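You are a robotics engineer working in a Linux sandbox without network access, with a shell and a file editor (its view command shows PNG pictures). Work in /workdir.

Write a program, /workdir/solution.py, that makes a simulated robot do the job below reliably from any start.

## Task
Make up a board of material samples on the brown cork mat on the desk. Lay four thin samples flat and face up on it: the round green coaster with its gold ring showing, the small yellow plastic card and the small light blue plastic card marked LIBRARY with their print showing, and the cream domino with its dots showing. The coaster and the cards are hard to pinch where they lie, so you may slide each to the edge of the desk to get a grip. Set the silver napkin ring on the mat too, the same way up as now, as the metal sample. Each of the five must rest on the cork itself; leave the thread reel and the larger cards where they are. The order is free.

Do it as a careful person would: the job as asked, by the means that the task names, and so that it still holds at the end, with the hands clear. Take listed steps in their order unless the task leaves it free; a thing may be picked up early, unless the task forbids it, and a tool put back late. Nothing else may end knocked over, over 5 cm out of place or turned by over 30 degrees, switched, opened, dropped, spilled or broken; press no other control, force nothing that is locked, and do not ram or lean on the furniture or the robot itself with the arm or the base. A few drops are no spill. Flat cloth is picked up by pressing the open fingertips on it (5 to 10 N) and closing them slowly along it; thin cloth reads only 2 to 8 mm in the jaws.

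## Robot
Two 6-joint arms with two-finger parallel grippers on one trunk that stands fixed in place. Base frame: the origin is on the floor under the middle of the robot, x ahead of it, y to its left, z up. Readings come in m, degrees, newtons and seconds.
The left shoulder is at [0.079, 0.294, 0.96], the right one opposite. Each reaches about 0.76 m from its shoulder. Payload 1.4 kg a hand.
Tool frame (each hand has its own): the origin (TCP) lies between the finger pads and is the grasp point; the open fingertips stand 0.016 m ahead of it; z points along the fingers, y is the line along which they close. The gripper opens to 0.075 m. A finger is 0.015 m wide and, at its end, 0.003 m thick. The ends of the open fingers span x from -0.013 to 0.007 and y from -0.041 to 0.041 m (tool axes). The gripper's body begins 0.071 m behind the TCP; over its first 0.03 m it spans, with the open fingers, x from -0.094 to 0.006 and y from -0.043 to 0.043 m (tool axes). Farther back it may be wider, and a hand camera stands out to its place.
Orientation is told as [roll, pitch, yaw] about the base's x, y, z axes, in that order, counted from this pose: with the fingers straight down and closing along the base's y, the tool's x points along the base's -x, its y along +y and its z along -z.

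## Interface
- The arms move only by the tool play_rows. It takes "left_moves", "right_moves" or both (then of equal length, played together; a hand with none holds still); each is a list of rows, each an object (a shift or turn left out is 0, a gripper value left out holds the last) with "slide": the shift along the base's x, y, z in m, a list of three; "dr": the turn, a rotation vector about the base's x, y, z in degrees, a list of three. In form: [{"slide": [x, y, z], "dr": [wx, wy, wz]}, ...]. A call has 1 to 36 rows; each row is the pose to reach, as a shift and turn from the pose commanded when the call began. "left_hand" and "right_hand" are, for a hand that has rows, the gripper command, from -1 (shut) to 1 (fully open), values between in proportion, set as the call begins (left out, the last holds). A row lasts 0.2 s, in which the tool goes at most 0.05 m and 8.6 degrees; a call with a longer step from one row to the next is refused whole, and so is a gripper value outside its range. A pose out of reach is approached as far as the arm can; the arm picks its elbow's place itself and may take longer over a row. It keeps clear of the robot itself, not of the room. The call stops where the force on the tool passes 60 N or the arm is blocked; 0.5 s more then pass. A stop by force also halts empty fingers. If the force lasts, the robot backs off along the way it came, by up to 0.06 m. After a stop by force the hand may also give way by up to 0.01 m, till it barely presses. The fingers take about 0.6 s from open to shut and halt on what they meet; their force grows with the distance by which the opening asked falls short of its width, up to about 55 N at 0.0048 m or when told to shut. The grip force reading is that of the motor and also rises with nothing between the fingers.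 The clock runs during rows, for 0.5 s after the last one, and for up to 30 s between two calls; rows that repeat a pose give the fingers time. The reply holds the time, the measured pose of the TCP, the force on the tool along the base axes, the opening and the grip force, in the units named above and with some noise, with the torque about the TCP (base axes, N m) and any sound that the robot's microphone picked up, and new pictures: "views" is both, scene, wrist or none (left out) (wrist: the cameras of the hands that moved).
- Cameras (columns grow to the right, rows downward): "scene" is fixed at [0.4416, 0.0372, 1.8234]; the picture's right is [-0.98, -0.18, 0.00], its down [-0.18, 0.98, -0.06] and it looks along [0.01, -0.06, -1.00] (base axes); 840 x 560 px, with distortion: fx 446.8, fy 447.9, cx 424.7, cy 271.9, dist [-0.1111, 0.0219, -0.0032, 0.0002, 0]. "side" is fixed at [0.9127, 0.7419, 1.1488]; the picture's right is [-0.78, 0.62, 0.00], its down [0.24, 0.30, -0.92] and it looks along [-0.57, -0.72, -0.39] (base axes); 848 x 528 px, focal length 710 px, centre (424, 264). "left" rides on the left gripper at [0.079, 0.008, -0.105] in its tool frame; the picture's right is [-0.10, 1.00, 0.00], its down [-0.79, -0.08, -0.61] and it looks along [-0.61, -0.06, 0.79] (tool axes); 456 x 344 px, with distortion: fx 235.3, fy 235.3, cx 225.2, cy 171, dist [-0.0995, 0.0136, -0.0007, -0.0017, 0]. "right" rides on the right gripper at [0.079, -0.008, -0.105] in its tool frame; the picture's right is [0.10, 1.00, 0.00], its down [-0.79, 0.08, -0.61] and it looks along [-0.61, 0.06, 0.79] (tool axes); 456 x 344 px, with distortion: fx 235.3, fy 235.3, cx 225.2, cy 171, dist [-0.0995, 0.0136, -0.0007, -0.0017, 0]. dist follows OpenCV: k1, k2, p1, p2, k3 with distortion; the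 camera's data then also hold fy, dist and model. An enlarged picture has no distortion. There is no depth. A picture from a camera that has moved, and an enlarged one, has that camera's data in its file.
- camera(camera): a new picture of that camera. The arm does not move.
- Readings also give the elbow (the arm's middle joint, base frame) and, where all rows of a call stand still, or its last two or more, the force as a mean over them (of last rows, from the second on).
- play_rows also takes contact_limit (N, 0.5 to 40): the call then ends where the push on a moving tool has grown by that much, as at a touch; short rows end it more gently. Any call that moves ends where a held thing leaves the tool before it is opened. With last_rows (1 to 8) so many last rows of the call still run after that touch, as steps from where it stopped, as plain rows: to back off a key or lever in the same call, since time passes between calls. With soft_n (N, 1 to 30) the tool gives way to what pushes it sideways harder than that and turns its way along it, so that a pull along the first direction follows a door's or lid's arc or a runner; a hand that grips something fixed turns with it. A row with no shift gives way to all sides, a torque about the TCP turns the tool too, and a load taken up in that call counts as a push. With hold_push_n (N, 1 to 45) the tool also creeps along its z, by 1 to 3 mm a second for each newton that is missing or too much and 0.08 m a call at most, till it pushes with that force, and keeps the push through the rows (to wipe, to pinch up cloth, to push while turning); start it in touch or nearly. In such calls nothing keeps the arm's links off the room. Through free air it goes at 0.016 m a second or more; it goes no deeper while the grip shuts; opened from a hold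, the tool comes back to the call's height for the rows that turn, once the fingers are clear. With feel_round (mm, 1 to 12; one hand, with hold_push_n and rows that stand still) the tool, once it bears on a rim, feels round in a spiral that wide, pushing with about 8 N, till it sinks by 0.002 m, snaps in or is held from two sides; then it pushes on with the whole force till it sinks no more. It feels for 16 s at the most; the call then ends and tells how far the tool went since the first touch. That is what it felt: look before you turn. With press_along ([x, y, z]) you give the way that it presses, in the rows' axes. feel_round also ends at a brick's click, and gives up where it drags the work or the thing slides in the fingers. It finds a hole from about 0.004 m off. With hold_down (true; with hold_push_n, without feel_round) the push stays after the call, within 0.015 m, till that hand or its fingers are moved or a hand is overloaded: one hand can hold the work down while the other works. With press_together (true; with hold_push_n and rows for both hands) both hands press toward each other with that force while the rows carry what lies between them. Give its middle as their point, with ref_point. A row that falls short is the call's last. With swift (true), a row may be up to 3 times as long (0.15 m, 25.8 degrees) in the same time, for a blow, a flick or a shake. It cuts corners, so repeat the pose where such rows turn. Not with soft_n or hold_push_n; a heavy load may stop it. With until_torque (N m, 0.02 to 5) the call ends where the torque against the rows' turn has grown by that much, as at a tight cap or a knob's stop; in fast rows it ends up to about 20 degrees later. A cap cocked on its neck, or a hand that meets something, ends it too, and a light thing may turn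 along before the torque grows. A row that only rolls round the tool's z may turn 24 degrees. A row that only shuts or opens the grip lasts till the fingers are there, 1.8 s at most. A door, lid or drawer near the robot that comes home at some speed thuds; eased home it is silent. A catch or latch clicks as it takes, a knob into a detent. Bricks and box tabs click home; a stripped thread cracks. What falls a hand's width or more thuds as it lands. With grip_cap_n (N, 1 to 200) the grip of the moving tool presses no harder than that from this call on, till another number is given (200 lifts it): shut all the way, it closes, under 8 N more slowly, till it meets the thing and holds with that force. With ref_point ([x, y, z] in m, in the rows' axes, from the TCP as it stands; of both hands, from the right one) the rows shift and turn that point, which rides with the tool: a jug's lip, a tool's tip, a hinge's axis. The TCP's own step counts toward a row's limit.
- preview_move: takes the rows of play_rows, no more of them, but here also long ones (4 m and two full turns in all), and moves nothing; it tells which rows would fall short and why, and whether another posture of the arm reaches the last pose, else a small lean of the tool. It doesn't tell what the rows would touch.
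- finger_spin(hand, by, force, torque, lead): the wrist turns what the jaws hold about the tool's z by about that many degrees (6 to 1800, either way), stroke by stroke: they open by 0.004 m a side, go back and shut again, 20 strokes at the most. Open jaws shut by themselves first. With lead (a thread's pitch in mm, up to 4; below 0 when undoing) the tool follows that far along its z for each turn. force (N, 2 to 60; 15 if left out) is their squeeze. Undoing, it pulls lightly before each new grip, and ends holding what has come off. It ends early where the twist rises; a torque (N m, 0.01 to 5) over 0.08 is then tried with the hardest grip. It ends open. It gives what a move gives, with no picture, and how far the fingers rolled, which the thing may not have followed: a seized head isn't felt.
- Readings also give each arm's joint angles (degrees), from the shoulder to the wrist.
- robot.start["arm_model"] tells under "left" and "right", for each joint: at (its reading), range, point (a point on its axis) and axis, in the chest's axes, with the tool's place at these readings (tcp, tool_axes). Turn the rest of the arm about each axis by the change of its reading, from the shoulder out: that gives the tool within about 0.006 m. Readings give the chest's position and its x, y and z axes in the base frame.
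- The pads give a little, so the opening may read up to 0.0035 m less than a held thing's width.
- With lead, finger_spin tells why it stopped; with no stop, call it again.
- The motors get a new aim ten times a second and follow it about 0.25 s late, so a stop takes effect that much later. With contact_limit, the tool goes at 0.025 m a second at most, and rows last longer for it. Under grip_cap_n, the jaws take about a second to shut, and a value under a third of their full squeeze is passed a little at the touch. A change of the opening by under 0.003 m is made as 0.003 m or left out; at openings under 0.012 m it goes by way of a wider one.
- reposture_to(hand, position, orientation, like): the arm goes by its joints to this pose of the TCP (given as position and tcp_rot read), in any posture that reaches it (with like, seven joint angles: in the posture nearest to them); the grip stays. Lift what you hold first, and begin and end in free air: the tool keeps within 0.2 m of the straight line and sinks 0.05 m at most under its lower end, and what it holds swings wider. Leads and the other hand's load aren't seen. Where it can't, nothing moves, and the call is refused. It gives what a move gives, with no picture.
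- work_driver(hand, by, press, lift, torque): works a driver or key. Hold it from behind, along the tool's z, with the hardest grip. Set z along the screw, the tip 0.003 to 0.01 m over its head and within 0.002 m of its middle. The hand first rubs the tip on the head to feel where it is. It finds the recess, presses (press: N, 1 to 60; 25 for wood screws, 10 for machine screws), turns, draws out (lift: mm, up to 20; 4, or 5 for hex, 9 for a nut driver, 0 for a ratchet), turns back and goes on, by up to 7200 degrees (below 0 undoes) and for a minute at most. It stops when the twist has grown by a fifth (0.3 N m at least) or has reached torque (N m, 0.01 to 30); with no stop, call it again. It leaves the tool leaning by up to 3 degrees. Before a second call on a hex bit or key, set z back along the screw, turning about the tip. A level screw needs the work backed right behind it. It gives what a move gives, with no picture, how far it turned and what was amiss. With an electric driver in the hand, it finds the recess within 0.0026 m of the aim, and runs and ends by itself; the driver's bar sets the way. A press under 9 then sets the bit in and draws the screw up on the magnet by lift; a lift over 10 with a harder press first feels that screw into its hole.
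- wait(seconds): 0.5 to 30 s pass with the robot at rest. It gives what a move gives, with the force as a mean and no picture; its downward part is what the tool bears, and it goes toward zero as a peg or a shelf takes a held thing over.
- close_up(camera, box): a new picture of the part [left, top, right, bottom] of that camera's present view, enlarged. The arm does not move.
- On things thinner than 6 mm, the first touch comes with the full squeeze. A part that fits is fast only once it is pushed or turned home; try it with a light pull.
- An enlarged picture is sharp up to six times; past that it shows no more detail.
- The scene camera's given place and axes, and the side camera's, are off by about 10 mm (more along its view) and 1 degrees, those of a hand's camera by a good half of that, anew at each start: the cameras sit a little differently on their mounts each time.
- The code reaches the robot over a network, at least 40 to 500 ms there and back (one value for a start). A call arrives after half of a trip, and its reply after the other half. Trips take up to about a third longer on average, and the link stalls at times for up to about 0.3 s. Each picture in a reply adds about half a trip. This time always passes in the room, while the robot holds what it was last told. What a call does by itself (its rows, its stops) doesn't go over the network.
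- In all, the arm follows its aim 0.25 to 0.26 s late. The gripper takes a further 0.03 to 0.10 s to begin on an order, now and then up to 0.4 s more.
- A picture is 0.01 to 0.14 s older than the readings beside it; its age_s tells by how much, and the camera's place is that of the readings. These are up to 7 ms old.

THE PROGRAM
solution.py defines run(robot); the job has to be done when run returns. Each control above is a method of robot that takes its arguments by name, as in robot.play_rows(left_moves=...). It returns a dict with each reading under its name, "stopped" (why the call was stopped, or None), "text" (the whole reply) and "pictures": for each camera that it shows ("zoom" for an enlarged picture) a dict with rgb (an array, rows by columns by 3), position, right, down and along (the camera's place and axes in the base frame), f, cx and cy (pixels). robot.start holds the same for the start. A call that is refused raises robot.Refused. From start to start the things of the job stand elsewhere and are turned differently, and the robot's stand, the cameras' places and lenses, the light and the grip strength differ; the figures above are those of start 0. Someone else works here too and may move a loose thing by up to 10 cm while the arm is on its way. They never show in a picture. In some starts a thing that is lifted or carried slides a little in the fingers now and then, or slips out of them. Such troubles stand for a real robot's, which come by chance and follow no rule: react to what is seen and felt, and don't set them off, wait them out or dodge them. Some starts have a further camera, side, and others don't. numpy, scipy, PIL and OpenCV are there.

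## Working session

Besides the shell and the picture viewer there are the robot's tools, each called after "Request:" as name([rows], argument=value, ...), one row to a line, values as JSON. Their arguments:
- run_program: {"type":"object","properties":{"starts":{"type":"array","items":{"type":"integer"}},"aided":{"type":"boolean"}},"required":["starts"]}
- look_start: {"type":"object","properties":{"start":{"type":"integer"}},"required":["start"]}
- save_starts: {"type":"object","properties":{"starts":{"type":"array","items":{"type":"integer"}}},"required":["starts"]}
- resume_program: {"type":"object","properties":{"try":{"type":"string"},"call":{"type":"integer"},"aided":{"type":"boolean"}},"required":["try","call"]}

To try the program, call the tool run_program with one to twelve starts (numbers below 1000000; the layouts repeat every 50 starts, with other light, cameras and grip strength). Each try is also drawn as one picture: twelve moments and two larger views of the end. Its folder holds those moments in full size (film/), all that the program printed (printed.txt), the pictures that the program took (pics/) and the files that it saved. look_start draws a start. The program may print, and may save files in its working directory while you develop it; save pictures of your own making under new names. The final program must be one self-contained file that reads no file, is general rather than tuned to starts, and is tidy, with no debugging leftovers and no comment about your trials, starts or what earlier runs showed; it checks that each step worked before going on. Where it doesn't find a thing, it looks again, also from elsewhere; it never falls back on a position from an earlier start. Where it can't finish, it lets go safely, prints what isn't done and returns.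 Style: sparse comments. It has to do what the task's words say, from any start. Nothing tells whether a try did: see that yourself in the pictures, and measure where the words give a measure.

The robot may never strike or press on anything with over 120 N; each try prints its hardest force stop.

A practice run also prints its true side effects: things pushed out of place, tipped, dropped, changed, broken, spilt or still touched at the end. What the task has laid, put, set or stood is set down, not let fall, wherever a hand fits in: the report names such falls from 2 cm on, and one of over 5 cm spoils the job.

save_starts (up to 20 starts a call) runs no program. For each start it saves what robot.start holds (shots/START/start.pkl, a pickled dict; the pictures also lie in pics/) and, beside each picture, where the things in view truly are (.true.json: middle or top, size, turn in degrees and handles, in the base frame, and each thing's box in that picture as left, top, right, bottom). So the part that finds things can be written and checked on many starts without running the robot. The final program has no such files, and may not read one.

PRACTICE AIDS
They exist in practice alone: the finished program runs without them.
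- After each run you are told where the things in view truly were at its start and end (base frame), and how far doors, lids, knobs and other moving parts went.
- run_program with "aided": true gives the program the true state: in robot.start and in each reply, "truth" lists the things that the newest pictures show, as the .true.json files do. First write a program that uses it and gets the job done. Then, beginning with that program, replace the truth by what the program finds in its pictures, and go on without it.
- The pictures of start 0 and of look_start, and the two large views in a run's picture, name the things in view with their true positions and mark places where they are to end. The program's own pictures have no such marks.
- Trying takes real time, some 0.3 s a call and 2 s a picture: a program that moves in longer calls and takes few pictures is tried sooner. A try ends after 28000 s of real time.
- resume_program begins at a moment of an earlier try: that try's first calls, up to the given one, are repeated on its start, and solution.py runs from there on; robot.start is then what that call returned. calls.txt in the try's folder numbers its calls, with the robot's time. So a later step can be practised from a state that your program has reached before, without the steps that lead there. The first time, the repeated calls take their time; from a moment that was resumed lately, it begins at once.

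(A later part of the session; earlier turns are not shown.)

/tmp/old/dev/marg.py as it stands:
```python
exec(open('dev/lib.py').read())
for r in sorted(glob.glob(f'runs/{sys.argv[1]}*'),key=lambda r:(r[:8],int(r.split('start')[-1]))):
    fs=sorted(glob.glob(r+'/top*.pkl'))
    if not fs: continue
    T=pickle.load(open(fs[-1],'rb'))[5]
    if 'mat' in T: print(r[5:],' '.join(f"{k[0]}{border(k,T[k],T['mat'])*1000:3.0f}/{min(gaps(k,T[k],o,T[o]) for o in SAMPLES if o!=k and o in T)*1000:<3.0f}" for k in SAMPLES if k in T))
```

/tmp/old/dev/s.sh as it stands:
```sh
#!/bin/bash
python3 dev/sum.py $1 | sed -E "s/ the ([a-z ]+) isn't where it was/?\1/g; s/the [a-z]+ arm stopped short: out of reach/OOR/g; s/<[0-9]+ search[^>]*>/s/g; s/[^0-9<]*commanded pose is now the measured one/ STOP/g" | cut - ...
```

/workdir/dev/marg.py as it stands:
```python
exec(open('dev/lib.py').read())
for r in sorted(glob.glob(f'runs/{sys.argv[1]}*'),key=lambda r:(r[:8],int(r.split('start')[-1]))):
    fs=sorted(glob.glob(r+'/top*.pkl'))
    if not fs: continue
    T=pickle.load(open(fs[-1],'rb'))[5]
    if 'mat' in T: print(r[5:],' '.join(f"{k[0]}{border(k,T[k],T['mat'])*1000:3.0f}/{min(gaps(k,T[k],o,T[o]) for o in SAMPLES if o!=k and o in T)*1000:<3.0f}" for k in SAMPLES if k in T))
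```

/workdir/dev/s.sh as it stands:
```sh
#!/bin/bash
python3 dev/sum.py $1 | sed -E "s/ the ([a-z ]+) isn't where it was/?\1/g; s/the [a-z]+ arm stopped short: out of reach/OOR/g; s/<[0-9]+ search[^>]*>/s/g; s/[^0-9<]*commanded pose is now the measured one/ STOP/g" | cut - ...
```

Request:
run_program(starts=[135,136,137,138,151,152,153,155,156,159,160,161])

```text
start 135: the program ran to its end; ended at 500 s after 255 calls; force stops 0; side effects: none; picture: runs/030_start135/film.png
truly, at the start (base frame, m): coaster middle [0.546, -0.154, 0.743], turned 83.0 degrees; cork mat middle [0.612, 0.08, 0.744], turned 85.0 degrees; expired card middle [0.537, -0.368, 0.741], turned 157.0 degrees; expired card middle [0.565, 0.28, 0.741], turned 69.0 degrees; domino middle [0.687, -0.22, 0.744], turned -174.0 degrees; napkin ring middle [0.629, 0.387, 0.754], turned -143.0 degrees
truly, at the end (base frame, m): coaster middle [0.58, 0.155, 0.75], turned 151.0 degrees; cork mat middle [0.612, 0.08, 0.744], turned 85.0 degrees; expired card middle [0.64, -0.007, 0.748], turned 180.0 degrees; expired card middle [0.626, 0.071, 0.748], turned 16.0 degrees; domino middle [0.552, 0.01, 0.751], turned -106.0 degrees; napkin ring middle [0.669, 0.165, 0.761], turned -157.0 degrees
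truly, parts that move: label printer power button slides from 0 (shut) to 2 (open) mm: -0 at the start, -0 to -0 on the way, -0 at the end; label printer z key slides from 0 (shut) to 2 (open) mm: -0 at the start, -0 to -0 on the way, -0 at the end; label printer x key slides from 0 (shut) to 2 (open) mm: -0 at the start, -0 to -0 on the way, -0 at the end; label printer clear button slides from 0 (shut) to 2 (open) mm: -0 at the start, -0 to -0 on the way, -0 at the end; label printer c key slides from 0 (shut) to 2 (open) mm: -0 at the start, -0 to -0 on the way, -0 at the end; label printer a key slides from 0 (shut) to 2 (open) mm: -0 at the start, -0 to -0 on the way, -0 at the end; label printer s key slides from 0 (shut) to 2 (open) mm: -0 at the start, -0 to -0 on the way, -0 at the end; label printer v key slides from 0 (shut) to 2 (open) mm: -0 at the start, -0 to -0 on the way, -0 at the end

start 136: the program ran to its end; ended at 664 s after 264 calls; force stops 0; side effects: none; picture: runs/030_start136/film.png
truly, at the start (base frame, m): coaster middle [0.583, -0.164, 0.734], turned 103.0 degrees; cork mat middle [0.503, 0.065, 0.734], turned -95.0 degrees; expired card middle [0.501, -0.306, 0.731], turned -16.0 degrees; expired card middle [0.537, 0.396, 0.731], turned 114.0 degrees; domino middle [0.642, -0.061, 0.735], turned 42.0 degrees; napkin ring middle [0.459, 0.296, 0.745], turned 180.0 degrees; thread reel middle [0.585, -0.294, 0.753], turned 175.0 degrees; recipe card middle [0.665, -0.411, 0.731], turned -92.0 degrees; lesson bill middle [0.658, -0.602, 0.731], turned -101.0 degrees; label printer print button middle [0.684, -0.252, 0.763], slid to -0.0 (shut 0.0, open 0.002)
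truly, at the end (base frame, m): coaster middle [0.537, 0.128, 0.741], turned 107.0 degrees; cork mat middle [0.504, 0.065, 0.734], turned -95.0 degrees; expired card middle [0.461, -0.014, 0.738], turned -5.0 degrees; expired card middle [0.545, 0.001, 0.738], turned 91.0 degrees; domino middle [0.457, 0.154, 0.742], turned 73.0 degrees; napkin ring middle [0.461, 0.065, 0.752], turned 180.0 degrees; thread reel middle [0.585, -0.294, 0.753], turned 175.0 degrees
truly, parts that move: label printer print button slides from 0 (shut) to 2 (open) mm: -0 at the start, -0 to -0 on the way, -0 at the end; label printer power button slides from 0 (shut) to 2 (open) mm: -0 at the start, -0 to -0 on the way, -0 at the end; battery tester test button slides from 0 (shut) to 2 (open) mm: -0 at the start, -0 to -0 on the way, -0 at the end; laminator power switch turns from 0 (shut) to 20 (open) degrees: -0 at the start, -0 to -0 on the way, -0 at the end; label printer clear button slides from 0 (shut) to 2 (open) mm: -0 at the start, -0 to -0 on the way, -0 at the end; label printer z key slides from 0 (shut) to 2 (open) mm: -0 at the start, -0 to -0 on the way, -0 at the end; label printer x key slides from 0 (shut) to 2 (open) mm: -0 at the start, -0 to -0 on the way, -0 at the end; label printer c key slides from 0 (shut) to 2 (open) mm: -0 at the start, -0 to -0 on the way, -0 at the end
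Looking again: the yellow card isn't where it was.

start 137: the program ran to its end; ended at 547 s after 278 calls; force stops 0; side effects: none; picture: runs/030_start137/film.png
truly, at the start (base frame, m): coaster middle [0.497, -0.223, 0.738], turned -61.0 degrees; cork mat middle [0.545, 0.065, 0.738], turned 179.0 degrees; expired card middle [0.524, -0.362, 0.735], turned 7.0 degrees; expired card middle [0.461, 0.25, 0.735], turned 175.0 degrees; domino middle [0.523, -0.1, 0.739], turned 100.0 degrees; napkin ring middle [0.585, 0.31, 0.749], turned 77.0 degrees; thread reel middle [0.62, -0.334, 0.757], turned 179.0 degrees
truly, at the end (base frame, m): coaster middle [0.62, 0.044, 0.745], turned -10.0 degrees; cork mat middle [0.546, 0.067, 0.738], turned 179.0 degrees; expired card middle [0.521, 0.034, 0.742], turned 90.0 degrees; expired card middle [0.475, 0.122, 0.742], turned -177.0 degrees; domino middle [0.459, 0.023, 0.746], turned 89.0 degrees; napkin ring middle [0.569, 0.121, 0.756], turned 67.0 degrees
truly, parts that move: label printer power button slides from 0 (shut) to 2 (open) mm: -0 at the start, -0 to -0 on the way, -0 at the end; battery tester test button slides from 0 (shut) to 2 (open) mm: -0 at the start, -0 to -0 on the way, -0 at the end; label printer z key slides from 0 (shut) to 2 (open) mm: -0 at the start, -0 to -0 on the way, -0 at the end; label printer x key slides from 0 (shut) to 2 (open) mm: -0 at the start, -0 to -0 on the way, -0 at the end; label printer a key slides from 0 (shut) to 2 (open) mm: -0 at the start, -0 to -0 on the way, -0 at the end; label printer s key slides from 0 (shut) to 2 (open) mm: -0 at the start, -0 to -0 on the way, -0 at the end; label printer clear button slides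 from 0 (shut) to 2 (open) mm: -0 at the start, -0 to -0 on the way, -0 at the end; label printer c key slides from 0 (shut) to 2 (open) mm: -0 at the start, -0 to -0 on the way, -0 at the end
Looking again: the ring isn't where it was.

start 138: the program ran to its end; ended at 483 s after 267 calls; force stops 0; side effects: none; picture: runs/030_start138/film.png
truly, at the start (base frame, m): coaster middle [0.56, -0.205, 0.747], turned 92.0 degrees; cork mat middle [0.602, 0.057, 0.748], turned 92.0 degrees; expired card middle [0.547, -0.416, 0.745], turned -28.0 degrees; expired card middle [0.479, 0.243, 0.745], turned -176.0 degrees; domino middle [0.656, -0.165, 0.748], turned -63.0 degrees; napkin ring middle [0.597, 0.376, 0.758], turned -30.0 degrees
truly, at the end (base frame, m): coaster middle [0.628, -0.008, 0.754], turned 131.0 degrees; cork mat middle [0.602, 0.058, 0.748], turned 92.0 degrees; expired card middle [0.576, 0.076, 0.752], turned 8.0 degrees; expired card middle [0.564, 0.146, 0.752], turned -177.0 degrees; domino middle [0.55, -0.029, 0.755], turned -82.0 degrees; napkin ring middle [0.651, 0.144, 0.765], turned -43.0 degrees
truly, parts that move: label printer power button slides from 0 (shut) to 2 (open) mm: -0 at the start, -0 to -0 on the way, -0 at the end; label printer z key slides from 0 (shut) to 2 (open) mm: -0 at the start, -0 to -0 on the way, -0 at the end; label printer clear button slides from 0 (shut) to 2 (open) mm: -0 at the start, -0 to -0 on the way, -0 at the end; label printer x key slides from 0 (shut) to 2 (open) mm: -0 at the start, -0 to -0 on the way, -0 at the end; label printer c key slides from 0 (shut) to 2 (open) mm: -0 at the start, -0 to -0 on the way, -0 at the end; label printer v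 key slides from 0 (shut) to 2 (open) mm: -0 at the start, -0 to -0 on the way, -0 at the end; label printer a key slides from 0 (shut) to 2 (open) mm: -0 at the start, -0 to -0 on the way, -0 at the end; label printer s key slides from 0 (shut) to 2 (open) mm: -0 at the start, -0 to -0 on the way, -0 at the end
Looking again: the coaster isn't where it was.

start 151: the program ran to its end; ended at 486 s after 248 calls; force stops 0; side effects: none; picture: runs/030_start151/film.png
truly, at the start (base frame, m): coaster middle [0.513, -0.153, 0.731], turned 146.0 degrees; cork mat middle [0.542, 0.214, 0.731], turned 15.0 degrees; expired card middle [0.465, -0.301, 0.728], turned -91.0 degrees; expired card middle [0.474, 0.425, 0.728], turned 75.0 degrees; domino middle [0.65, -0.103, 0.732], turned -70.0 degrees; napkin ring middle [0.65, 0.441, 0.742], turned 151.0 degrees; rechargeable battery middle [0.727, 0.313, 0.752], turned -92.0 degrees; thread reel middle [0.627, -0.273, 0.75], turned 178.0 degrees; rechargeable battery middle [0.73, 0.363, 0.752], turned -92.0 degrees
truly, at the end (base frame, m): coaster middle [0.502, 0.239, 0.738], turned -131.0 degrees; cork mat middle [0.542, 0.214, 0.731], turned 15.0 degrees; expired card middle [0.539, 0.155, 0.735], turned 16.0 degrees; expired card middle [0.607, 0.265, 0.735], turned 104.0 degrees; domino middle [0.465, 0.143, 0.739], turned -75.0 degrees; napkin ring middle [0.637, 0.184, 0.749], turned 146.0 degrees
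truly, parts that move: label printer power button slides from 0 (shut) to 2 (open) mm: -0 at the start, -0 to -0 on the way, -0 at the end; label printer z key slides from 0 (shut) to 2 (open) mm: -0 at the start, -0 to -0 on the way, -0 at the end; label printer clear button slides from 0 (shut) to 2 (open) mm: -0 at the start, -0 to -0 on the way, -0 at the end; label printer x key slides from 0 (shut) to 2 (open) mm: -0 at the start, -0 to -0 on the way, -0 at the end; label printer c key slides from 0 (shut) to 2 (open) mm: -0 at the start, -0 to -0 on the way, -0 at the end; label printer v key slides from 0 (shut) to 2 (open) mm: -0 at the start, -0 to -0 on the way, -0 at the end; label printer a key slides from 0 (shut) to 2 (open) mm: -0 at the start, -0 to -0 on the way, -0 at the end; label printer s key slides from 0 (shut) to 2 (open) mm: -0 at the start, -0 to -0 on the way, -0 at the end

start 152: the program ran to its end; ended at 555 s after 273 calls; force stops 0; side effects: none; picture: runs/030_start152/film.png
truly, at the start (base frame, m): coaster middle [0.493, -0.178, 0.735], turned 120.0 degrees; cork mat middle [0.517, 0.129, 0.736], turned -92.0 degrees; expired card middle [0.531, -0.376, 0.733], turned -180.0 degrees; expired card middle [0.496, 0.378, 0.733], turned -71.0 degrees; domino middle [0.61, -0.076, 0.736], turned -82.0 degrees; napkin ring middle [0.68, 0.293, 0.746], turned -107.0 degrees; thread reel middle [0.616, -0.27, 0.755], turned 176.0 degrees; label printer print button middle [0.713, -0.228, 0.765], slid to -0.0 (shut 0.0, open 0.002); label printer clear button middle [0.718, -0.158, 0.765], slid to -0.0 (shut 0.0, open 0.002); rechargeable battery middle [0.734, 0.312, 0.757], turned -94.0 degrees;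 label printer power button middle [0.724, -0.078, 0.765], slid to -0.0 (shut 0.0, open 0.002); rechargeable battery middle [0.738, 0.362, 0.757], turned -94.0 degrees; label printer m key middle [0.743, -0.207, 0.765], slid to -0.0 (shut 0.0, open 0.002); label printer n key middle [0.744, -0.186, 0.765], slid to -0.0 (shut 0.0, open 0.002); label printer b key middle [0.746, -0.166, 0.765], slid to -0.0 (shut 0.0, open 0.002); label printer v key middle [0.747, -0.145, 0.765], slid to -0.0 (shut 0.0, open 0.002)
truly, at the end (base frame, m): coaster middle [0.546, 0.189, 0.742], turned -152.0 degrees; cork mat middle [0.518, 0.128, 0.736], turned -92.0 degrees; expired card middle [0.481, 0.047, 0.74], turned -175.0 degrees; expired card middle [0.56, 0.065, 0.74], turned -76.0 degrees; domino middle [0.477, 0.13, 0.743], turned -45.0 degrees; napkin ring middle [0.458, 0.222, 0.753], turned -120.0 degrees
truly, parts that move: label printer print button slides from 0 (shut) to 2 (open) mm: -0 at the start, -0 to -0 on the way, -0 at the end; label printer clear button slides from 0 (shut) to 2 (open) mm: -0 at the start, -0 to -0 on the way, -0 at the end; label printer power button slides from 0 (shut) to 2 (open) mm: -0 at the start, -0 to -0 on the way, -0 at the end; label printer m key slides from 0 (shut) to 2 (open) mm: -0 at the start, -0 to -0 on the way, -0 at the end; label printer n key slides from 0 (shut) to 2 (open) mm: -0 at the start, -0 to -0 on the way, -0 at the end; label printer b key slides from 0 (shut) to 2 (open) mm: -0 at the start, -0 to -0 on the way, -0 at the end; label printer v key slides from 0 (shut) to 2 (open) mm: -0 at the start, -0 to -0 on the way, -0 at the end; label printer c key slides from 0 (shut) to 2 (open) mm: -0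 at the start, -0 to -0 on the way, -0 at the end

start 153: the program ran to its end; ended at 597 s after 298 calls; force stops 0; side effects: none; picture: runs/030_start153/film.png
truly, at the start (base frame, m): coaster middle [0.478, -0.221, 0.733], turned 108.0 degrees; cork mat middle [0.578, 0.041, 0.733], turned -98.0 degrees; expired card middle [0.495, -0.472, 0.73], turned -38.0 degrees; expired card middle [0.554, 0.296, 0.73], turned 110.0 degrees; domino middle [0.644, -0.299, 0.734], turned 160.0 degrees; napkin ring middle [0.636, 0.274, 0.744], turned 53.0 degrees; thread reel middle [0.638, -0.356, 0.752], turned 175.0 degrees
truly, at the end (base frame, m): coaster middle [0.612, 0.027, 0.74], turned 147.0 degrees; cork mat middle [0.578, 0.041, 0.733], turned -98.0 degrees; expired card middle [0.615, 0.117, 0.737], turned 5.0 degrees; expired card middle [0.522, -0.018, 0.737], turned 89.0 degrees; domino middle [0.612, -0.06, 0.741], turned 173.0 degrees; napkin ring middle [0.528, 0.08, 0.751], turned 53.0 degrees
truly, parts that move: label printer power button slides from 0 (shut) to 2 (open) mm: -0 at the start, -0 to -0 on the way, -0 at the end; label printer z key slides from 0 (shut) to 2 (open) mm: -0 at the start, -0 to -0 on the way, -0 at the end; label printer clear button slides from 0 (shut) to 2 (open) mm: -0 at the start, -0 to -0 on the way, -0 at the end; label printer x key slides from 0 (shut) to 2 (open) mm: -0 at the start, -0 to -0 on the way, -0 at the end; label printer c key slides from 0 (shut) to 2 (open) mm: -0 at the start, -0 to -0 on the way, -0 at the end; label printer a key slides from 0 (shut) to 2 (open) mm: -0 at the start, -0 to -0 on the way, -0 at the end; label printer v key slides from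 0 (shut) to 2 (open) mm: -0 at the start, -0 to -0 on the way, -0 at the end; battery tester test button slides from 0 (shut) to 2 (open) mm: -0 at the start, -0 to -0 on the way, -0 at the end
Looking again: the coaster isn't where it was.
Looking again: the yellow card isn't where it was.
Looking again: the yellow card isn't where it was.

start 155: the program ran to its end; ended at 489 s after 260 calls; force stops 0; side effects: none; picture: runs/030_start155/film.png
truly, at the start (base frame, m): coaster middle [0.467, -0.263, 0.742], turned 167.0 degrees; cork mat middle [0.566, -0.035, 0.742], turned -97.0 degrees; expired card middle [0.474, -0.377, 0.739], turned 6.0 degrees; expired card middle [0.541, 0.265, 0.739], turned -110.0 degrees; domino middle [0.622, -0.217, 0.743], turned -97.0 degrees; napkin ring middle [0.509, 0.166, 0.753], turned 21.0 degrees; thread reel middle [0.578, -0.385, 0.761], turned 173.0 degrees; recipe card middle [0.655, -0.505, 0.739], turned -94.0 degrees; lesson bill middle [0.643, -0.695, 0.739], turned -103.0 degrees; rechargeable battery middle [0.72, 0.192, 0.763], turned -97.0 degrees
truly, at the end (base frame, m): coaster middle [0.591, -0.103, 0.749], turned -176.0 degrees; cork mat middle [0.567, -0.034, 0.742], turned -97.0 degrees; expired card middle [0.608, 0.015, 0.746], turned 65.0 degrees; expired card middle [0.522, 0.045, 0.746], turned -98.0 degrees; domino middle [0.501, -0.112, 0.75], turned -98.0 degrees; napkin ring middle [0.517, -0.041, 0.76], turned 9.0 degrees; thread reel middle [0.578, -0.385, 0.761], turned 173.0 degrees
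truly, parts that move: label printer power button slides from 0 (shut) to 2 (open) mm: -0 at the start, -0 to -0 on the way, -0 at the end; battery tester test button slides from 0 (shut) to 2 (open) mm: -0 at the start, -0 to -0 on the way, -0 at the end; label printer clear button slides from 0 (shut) to 2 (open) mm: -0 at the start, -0 to -0 on the way, -0 at the end; label printer z key slides from 0 (shut) to 2 (open) mm: -0 at the start, -0 to -0 on the way, -0 at the end; label printer x key slides from 0 (shut) to 2 (open) mm: -0 at the start, -0 to -0 on the way, -0 at the end; label printer c key slides from 0 (shut) to 2 (open) mm: -0 at the start, -0 to -0 on the way, -0 at the end; label printer v key slides from 0 (shut) to 2 (open) mm: -0 at the start, -0 to -0 on the way, -0 at the end; label printer a key slides from 0 (shut) to 2 (open) mm: -0 at the start, -0 to -0 on the way, -0 at the end

start 156: the program ran to its end; ended at 436 s after 252 calls; force stops 0; side effects: none; picture: runs/030_start156/film.png
truly, at the start (base frame, m): coaster middle [0.545, -0.137, 0.728], turned -178.0 degrees; cork mat middle [0.585, 0.112, 0.729], turned -60.0 degrees; expired card middle [0.627, -0.293, 0.726], turned -153.0 degrees; expired card middle [0.524, 0.37, 0.726], turned -118.0 degrees; domino middle [0.674, -0.079, 0.729], turned -159.0 degrees; napkin ring middle [0.69, 0.401, 0.739], turned 102.0 degrees
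truly, at the end (base frame, m): coaster middle [0.516, 0.157, 0.735], turned -138.0 degrees; cork mat middle [0.585, 0.113, 0.729], turned -60.0 degrees; expired card middle [0.601, 0.023, 0.733], turned -151.0 degrees; expired card middle [0.618, 0.13, 0.733], turned -144.0 degrees; domino middle [0.555, 0.074, 0.736], turned -151.0 degrees; napkin ring middle [0.589, 0.213, 0.746], turned 96.0 degrees
truly, parts that move: battery tester test button slides from 0 (shut) to 2 (open) mm: -0 at the start, -0 to -0 on the way, -0 at the end; laminator power switch turns from 0 (shut) to 20 (open) degrees: -0 at the start, -0 to -0 on the way, -0 at the end; label printer power button slides from 0 (shut) to 2 (open) mm: -0 at the start, -0 to -0 on the way, -0 at the end; label printer clear button slides from 0 (shut) to 2 (open) mm: -0 at the start, -0 to -0 on the way, -0 at the end; label printer z key slides from 0 (shut) to 2 (open) mm: -0 at the start, -0 to -0 on the way, -0 at the end; label printer x key slides from 0 (shut) to 2 (open) mm: -0 at the start, -0 to -0 on the way, -0 at the end; label printer c key slides from 0 (shut) to 2 (open) mm: -0 at the start, -0 to -0 on the way, -0 at the end; label printer v key slides from 0 (shut) to 2 (open) mm: -0 at the start, -0 to -0 on the way, -0 at the end

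start 159: the program ran to its end; ended at 428 s after 231 calls; force stops 0; side effects: none; picture: runs/030_start159/film.png
truly, at the start (base frame, m): coaster middle [0.485, -0.171, 0.739], turned -135.0 degrees; cork mat middle [0.55, 0.077, 0.739], turned 94.0 degrees; expired card middle [0.549, -0.315, 0.736], turned 29.0 degrees; expired card middle [0.494, 0.375, 0.736], turned 132.0 degrees; domino middle [0.67, -0.118, 0.74], turned -97.0 degrees; napkin ring middle [0.538, 0.276, 0.75], turned 157.0 degrees; thread reel middle [0.64, -0.318, 0.758], turned 177.0 degrees
truly, at the end (base frame, m): coaster middle [0.591, 0.012, 0.746], turned -100.0 degrees; cork mat middle [0.55, 0.077, 0.739], turned 94.0 degrees; expired card middle [0.503, 0.087, 0.743], turned 90.0 degrees; expired card middle [0.583, 0.131, 0.743], turned 102.0 degrees; domino middle [0.505, -0.005, 0.747], turned -90.0 degrees; napkin ring middle [0.489, 0.171, 0.757], turned 149.0 degrees
truly, parts that move: label printer power button slides from 0 (shut) to 2 (open) mm: -0 at the start, -0 to -0 on the way, -0 at the end; label printer z key slides from 0 (shut) to 2 (open) mm: -0 at the start, -0 to -0 on the way, -0 at the end; label printer x key slides from 0 (shut) to 2 (open) mm: -0 at the start, -0 to -0 on the way, -0 at the end; label printer clear button slides from 0 (shut) to 2 (open) mm: -0 at the start, -0 to -0 on the way, -0 at the end; label printer print button slides from 0 (shut) to 2 (open) mm: -0 at the start, -0 to -0 on the way, -0 at the end; label printer c key slides from 0 (shut) to 2 (open) mm: -0 at the start, -0 to -0 on the way, -0 at the end; label printer v key slides from 0 (shut) to 2 (open) mm: -0 at the start, -0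 to -0 on the way, -0 at the end; label printer b key slides from 0 (shut) to 2 (open) mm: -0 at the start, -0 to -0 on the way, -0 at the end

start 160: the program ran to its end; ended at 513 s after 255 calls; force stops 0; side effects: none; picture: runs/030_start160/film.png
truly, at the start (base frame, m): coaster middle [0.584, -0.21, 0.745], turned -42.0 degrees; cork mat middle [0.604, 0.042, 0.746], turned 96.0 degrees; expired card middle [0.59, -0.336, 0.743], turned -48.0 degrees; expired card middle [0.512, 0.304, 0.743], turned -95.0 degrees; domino middle [0.699, -0.141, 0.746], turned 26.0 degrees; napkin ring middle [0.654, 0.407, 0.756], turned -157.0 degrees
truly, at the end (base frame, m): coaster middle [0.649, -0.017, 0.752], turned -1.0 degrees; cork mat middle [0.604, 0.042, 0.746], turned 96.0 degrees; expired card middle [0.56, 0.13, 0.75], turned 8.0 degrees; expired card middle [0.581, 0.05, 0.75], turned -155.0 degrees; domino middle [0.566, -0.054, 0.753], turned 24.0 degrees; napkin ring middle [0.645, 0.132, 0.763], turned -173.0 degrees
truly, parts that move: label printer power button slides from 0 (shut) to 2 (open) mm: -0 at the start, -0 to -0 on the way, -0 at the end; label printer z key slides from 0 (shut) to 2 (open) mm: -0 at the start, -0 to -0 on the way, -0 at the end; label printer x key slides from 0 (shut) to 2 (open) mm: -0 at the start, -0 to -0 on the way, -0 at the end; label printer clear button slides from 0 (shut) to 2 (open) mm: -0 at the start, -0 to -0 on the way, -0 at the end; battery tester test button slides from 0 (shut) to 2 (open) mm: -0 at the start, -0 to -0 on the way, -0 at the end; label printer a key slides from 0 (shut) to 2 (open) mm: -0 at the start, -0 to -0 on the way, -0 at the end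; label printer c key slides from 0 (shut) to 2 (open) mm: -0 at the start, -0 to -0 on the way, -0 at the end; label printer s key slides from 0 (shut) to 2 (open) mm: -0 at the start, -0 to -0 on the way, -0 at the end
Looking again: the coaster isn't where it was.

start 161: the program ran to its end; ended at 621 s after 272 calls; force stops 0; side effects: none; picture: runs/030_start161/film.png
truly, at the start (base frame, m): coaster middle [0.411, -0.316, 0.732], turned 158.0 degrees; cork mat middle [0.505, 0.03, 0.733], turned -18.0 degrees; expired card middle [0.442, -0.425, 0.73], turned 16.0 degrees; expired card middle [0.526, 0.353, 0.73], turned 26.0 degrees; domino middle [0.593, -0.178, 0.733], turned -73.0 degrees; napkin ring middle [0.617, 0.333, 0.743], turned -86.0 degrees; rechargeable battery middle [0.717, 0.234, 0.754], turned -97.0 degrees; thread reel middle [0.574, -0.344, 0.752], turned 173.0 degrees; rechargeable battery middle [0.722, 0.283, 0.754], turned -97.0 degrees; mobile phone middle [0.759, 0.108, 0.734], turned -97.0 degrees; rechargeable battery middle [0.761, 0.228, 0.754], turned -97.0 degrees; label printer power button middle [0.691, -0.156, 0.762], slid to -0.0 (shut 0.0, open 0.002); label printer clear button middle [0.681, -0.235, 0.762], slid to -0.0 (shut 0.0, open 0.002); rechargeable battery middle [0.767, 0.278, 0.754], turned -97.0 degrees
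truly, at the end (base frame, m): coaster middle [0.467, 0.016, 0.739], turned 176.0 degrees; cork mat middle [0.505, 0.029, 0.733], turned -18.0 degrees; expired card middle [0.571, -0.032, 0.737], turned 69.0 degrees; expired card middle [0.59, 0.062, 0.737], turned -20.0 degrees; domino middle [0.503, 0.086, 0.74], turned -29.0 degrees; napkin ring middle [0.437, 0.11, 0.75], turned -92.0 degrees; thread reel middle [0.574, -0.344, 0.752], turned 173.0 degrees
truly, parts that move: label printer power button slides from 0 (shut) to 2 (open) mm: -0 at the start, -0 to -0 on the way, -0 at the end; label printer clear button slides from 0 (shut) to 2 (open) mm: -0 at the start, -0 to -0 on the way, -0 at the end; battery tester test button slides from 0 (shut) to 2 (open) mm: -0 at the start, -0 to -0 on the way, -0 at the end; laminator power switch turns from 0 (shut) to 20 (open) degrees: -0 at the start, -0 to -0 on the way, -0 at the end; label printer z key slides from 0 (shut) to 2 (open) mm: -0 at the start, -0 to -0 on the way, -0 at the end; label printer x key slides from 0 (shut) to 2 (open) mm: -0 at the start, -0 to -0 on the way, -0 at the end; label printer c key slides from 0 (shut) to 2 (open) mm: -0 at the start, -0 to -0 on the way, -0 at the end; label printer a key slides from 0 (shut) to 2 (open) mm: -0 at the start, -0 to -0 on the way, -0 at the end
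```

```bash
cd /workdir && dev/s.sh 030; python3 dev/rel.py 030; python3 dev/marg.py 030
```

```text
135 [255] cpu 50.52 n=5 border=11 gap=15 sC pC sY sY pY sB sB pB gD gR
136 [264] cpu 65.48 n=5 border=14 gap=13 <51 NO STEP coaster right 0.0> sY sY sY pY <99 ?yellow card> pY <133 NO STEP coaster right 0.0> sB pB <172 NO STEP coaster right 0.0> sC pC gD gR
137 [278] cpu 56.52 n=5 border=8 gap=20 sC pC sY sY pY sB pB gD gR <247 ?ring> gR
138 [267] cpu 58.77 n=5 border=12 gap=13 sC pC <81 ?coaster> pC sY sY pY sB pB gD gR
151 [248] cpu 50.52 n=5 border=11 gap=15 sC pC sY pY sB pB gD gR
152 [273] cpu 56.9 n=5 border=9 gap=9 sC pC sY sY pY sB pB gD gR
153 [298] cpu 81.4 n=5 border=10 gap=13 sC pC <77 ?coaster> pC sY <115 ?yellow card> sY <123 ?yellow card> sY sY sY sB pB gD gR pY
155 [260] cpu 53.57 n=5 border=12 gap=21 sC pC sY pY sB sB sB pB gD gR
156 [252] cpu 50.34 n=5 border=9 gap=11 sC pC sY sY pY sB pB gD gR
159 [231] cpu 50.5 n=5 border=8 gap=20 sC pC sY pY sB pB gD gR
160 [255] cpu 53.72 n=5 border=9 gap=15 sC <58 ?coaster> sC pC sY sY pY sB pB gD gR
161 [272] cpu 54.97 n=5 border=9 gap=18 <61 NO STEP coaster right 0.0> sY pY sC pC sB sB pB gD gR
135 c-0-1 y-1-3 b+3-1 d+4-1 r-4-1
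136 y+4-3 b-3+2 c+6-0 d+8-1 r+0+1
137 c+9+2 y+3+2 b+1+0 d+7+1 r-3+1
138 c-6+4 y-2-2 b+1-1 d+5+1 r-2+1
151 c-6+1 y+3-2 b+1+3 d-1+0 r+0-1
152 c+0+3 y+1+0 b+11-6 d+1+4 r-10+3
153 c+8+4 b+3+5 d+7-1 r-1+0 y-1+4
155 c+2+1 y-3+2 b+2-2 d+1+0 r-3-1
156 c-2+1 y-5-2 b+0+4 d+3+0 r-0+1
159 c+2-5 y+9-4 b+3-8 d+6-3 r-11+3
160 c+8+0 y+3-0 b+2-1 d+2-1 r-4-1
161 y-5+3 c-2+1 b-3+1 d-4-1 r+1+1
030_start135 c 10/17  y 15/14  b 31/14  d 24/23  r 18/17 
030_start136 c 17/25  y 17/13  b 16/13  d 20/25  r 30/28 
030_start137 c  7/22  y 19/19  b 11/19  d 25/22  r 18/22 
030_start138 c 15/16  y 25/13  b 12/13  d 20/21  r 20/22 
030_start151 c 13/16  y 11/16  b 19/22  d 22/19  r 17/22 
030_start152 c 21/24  y 15/8   b 13/8   d 27/30  r  8/24 
030_start153 c 10/14  y 14/14  b 16/16  d 21/27  r 17/25 
030_start155 c 14/25  y 20/25  b 13/21  d 20/26  r 24/21 
030_start156 c  9/12  y 16/26  b 12/12  d 25/17  r 18/22 
030_start159 c 12/21  y 18/20  b 25/25  d 27/25  r  8/20 
030_start160 c  9/15  y 10/16  b 24/15  d 20/19  r 22/19 
030_start161 c 22/18  y 13/25  b  9/22  d 25/18  r 17/22 
```

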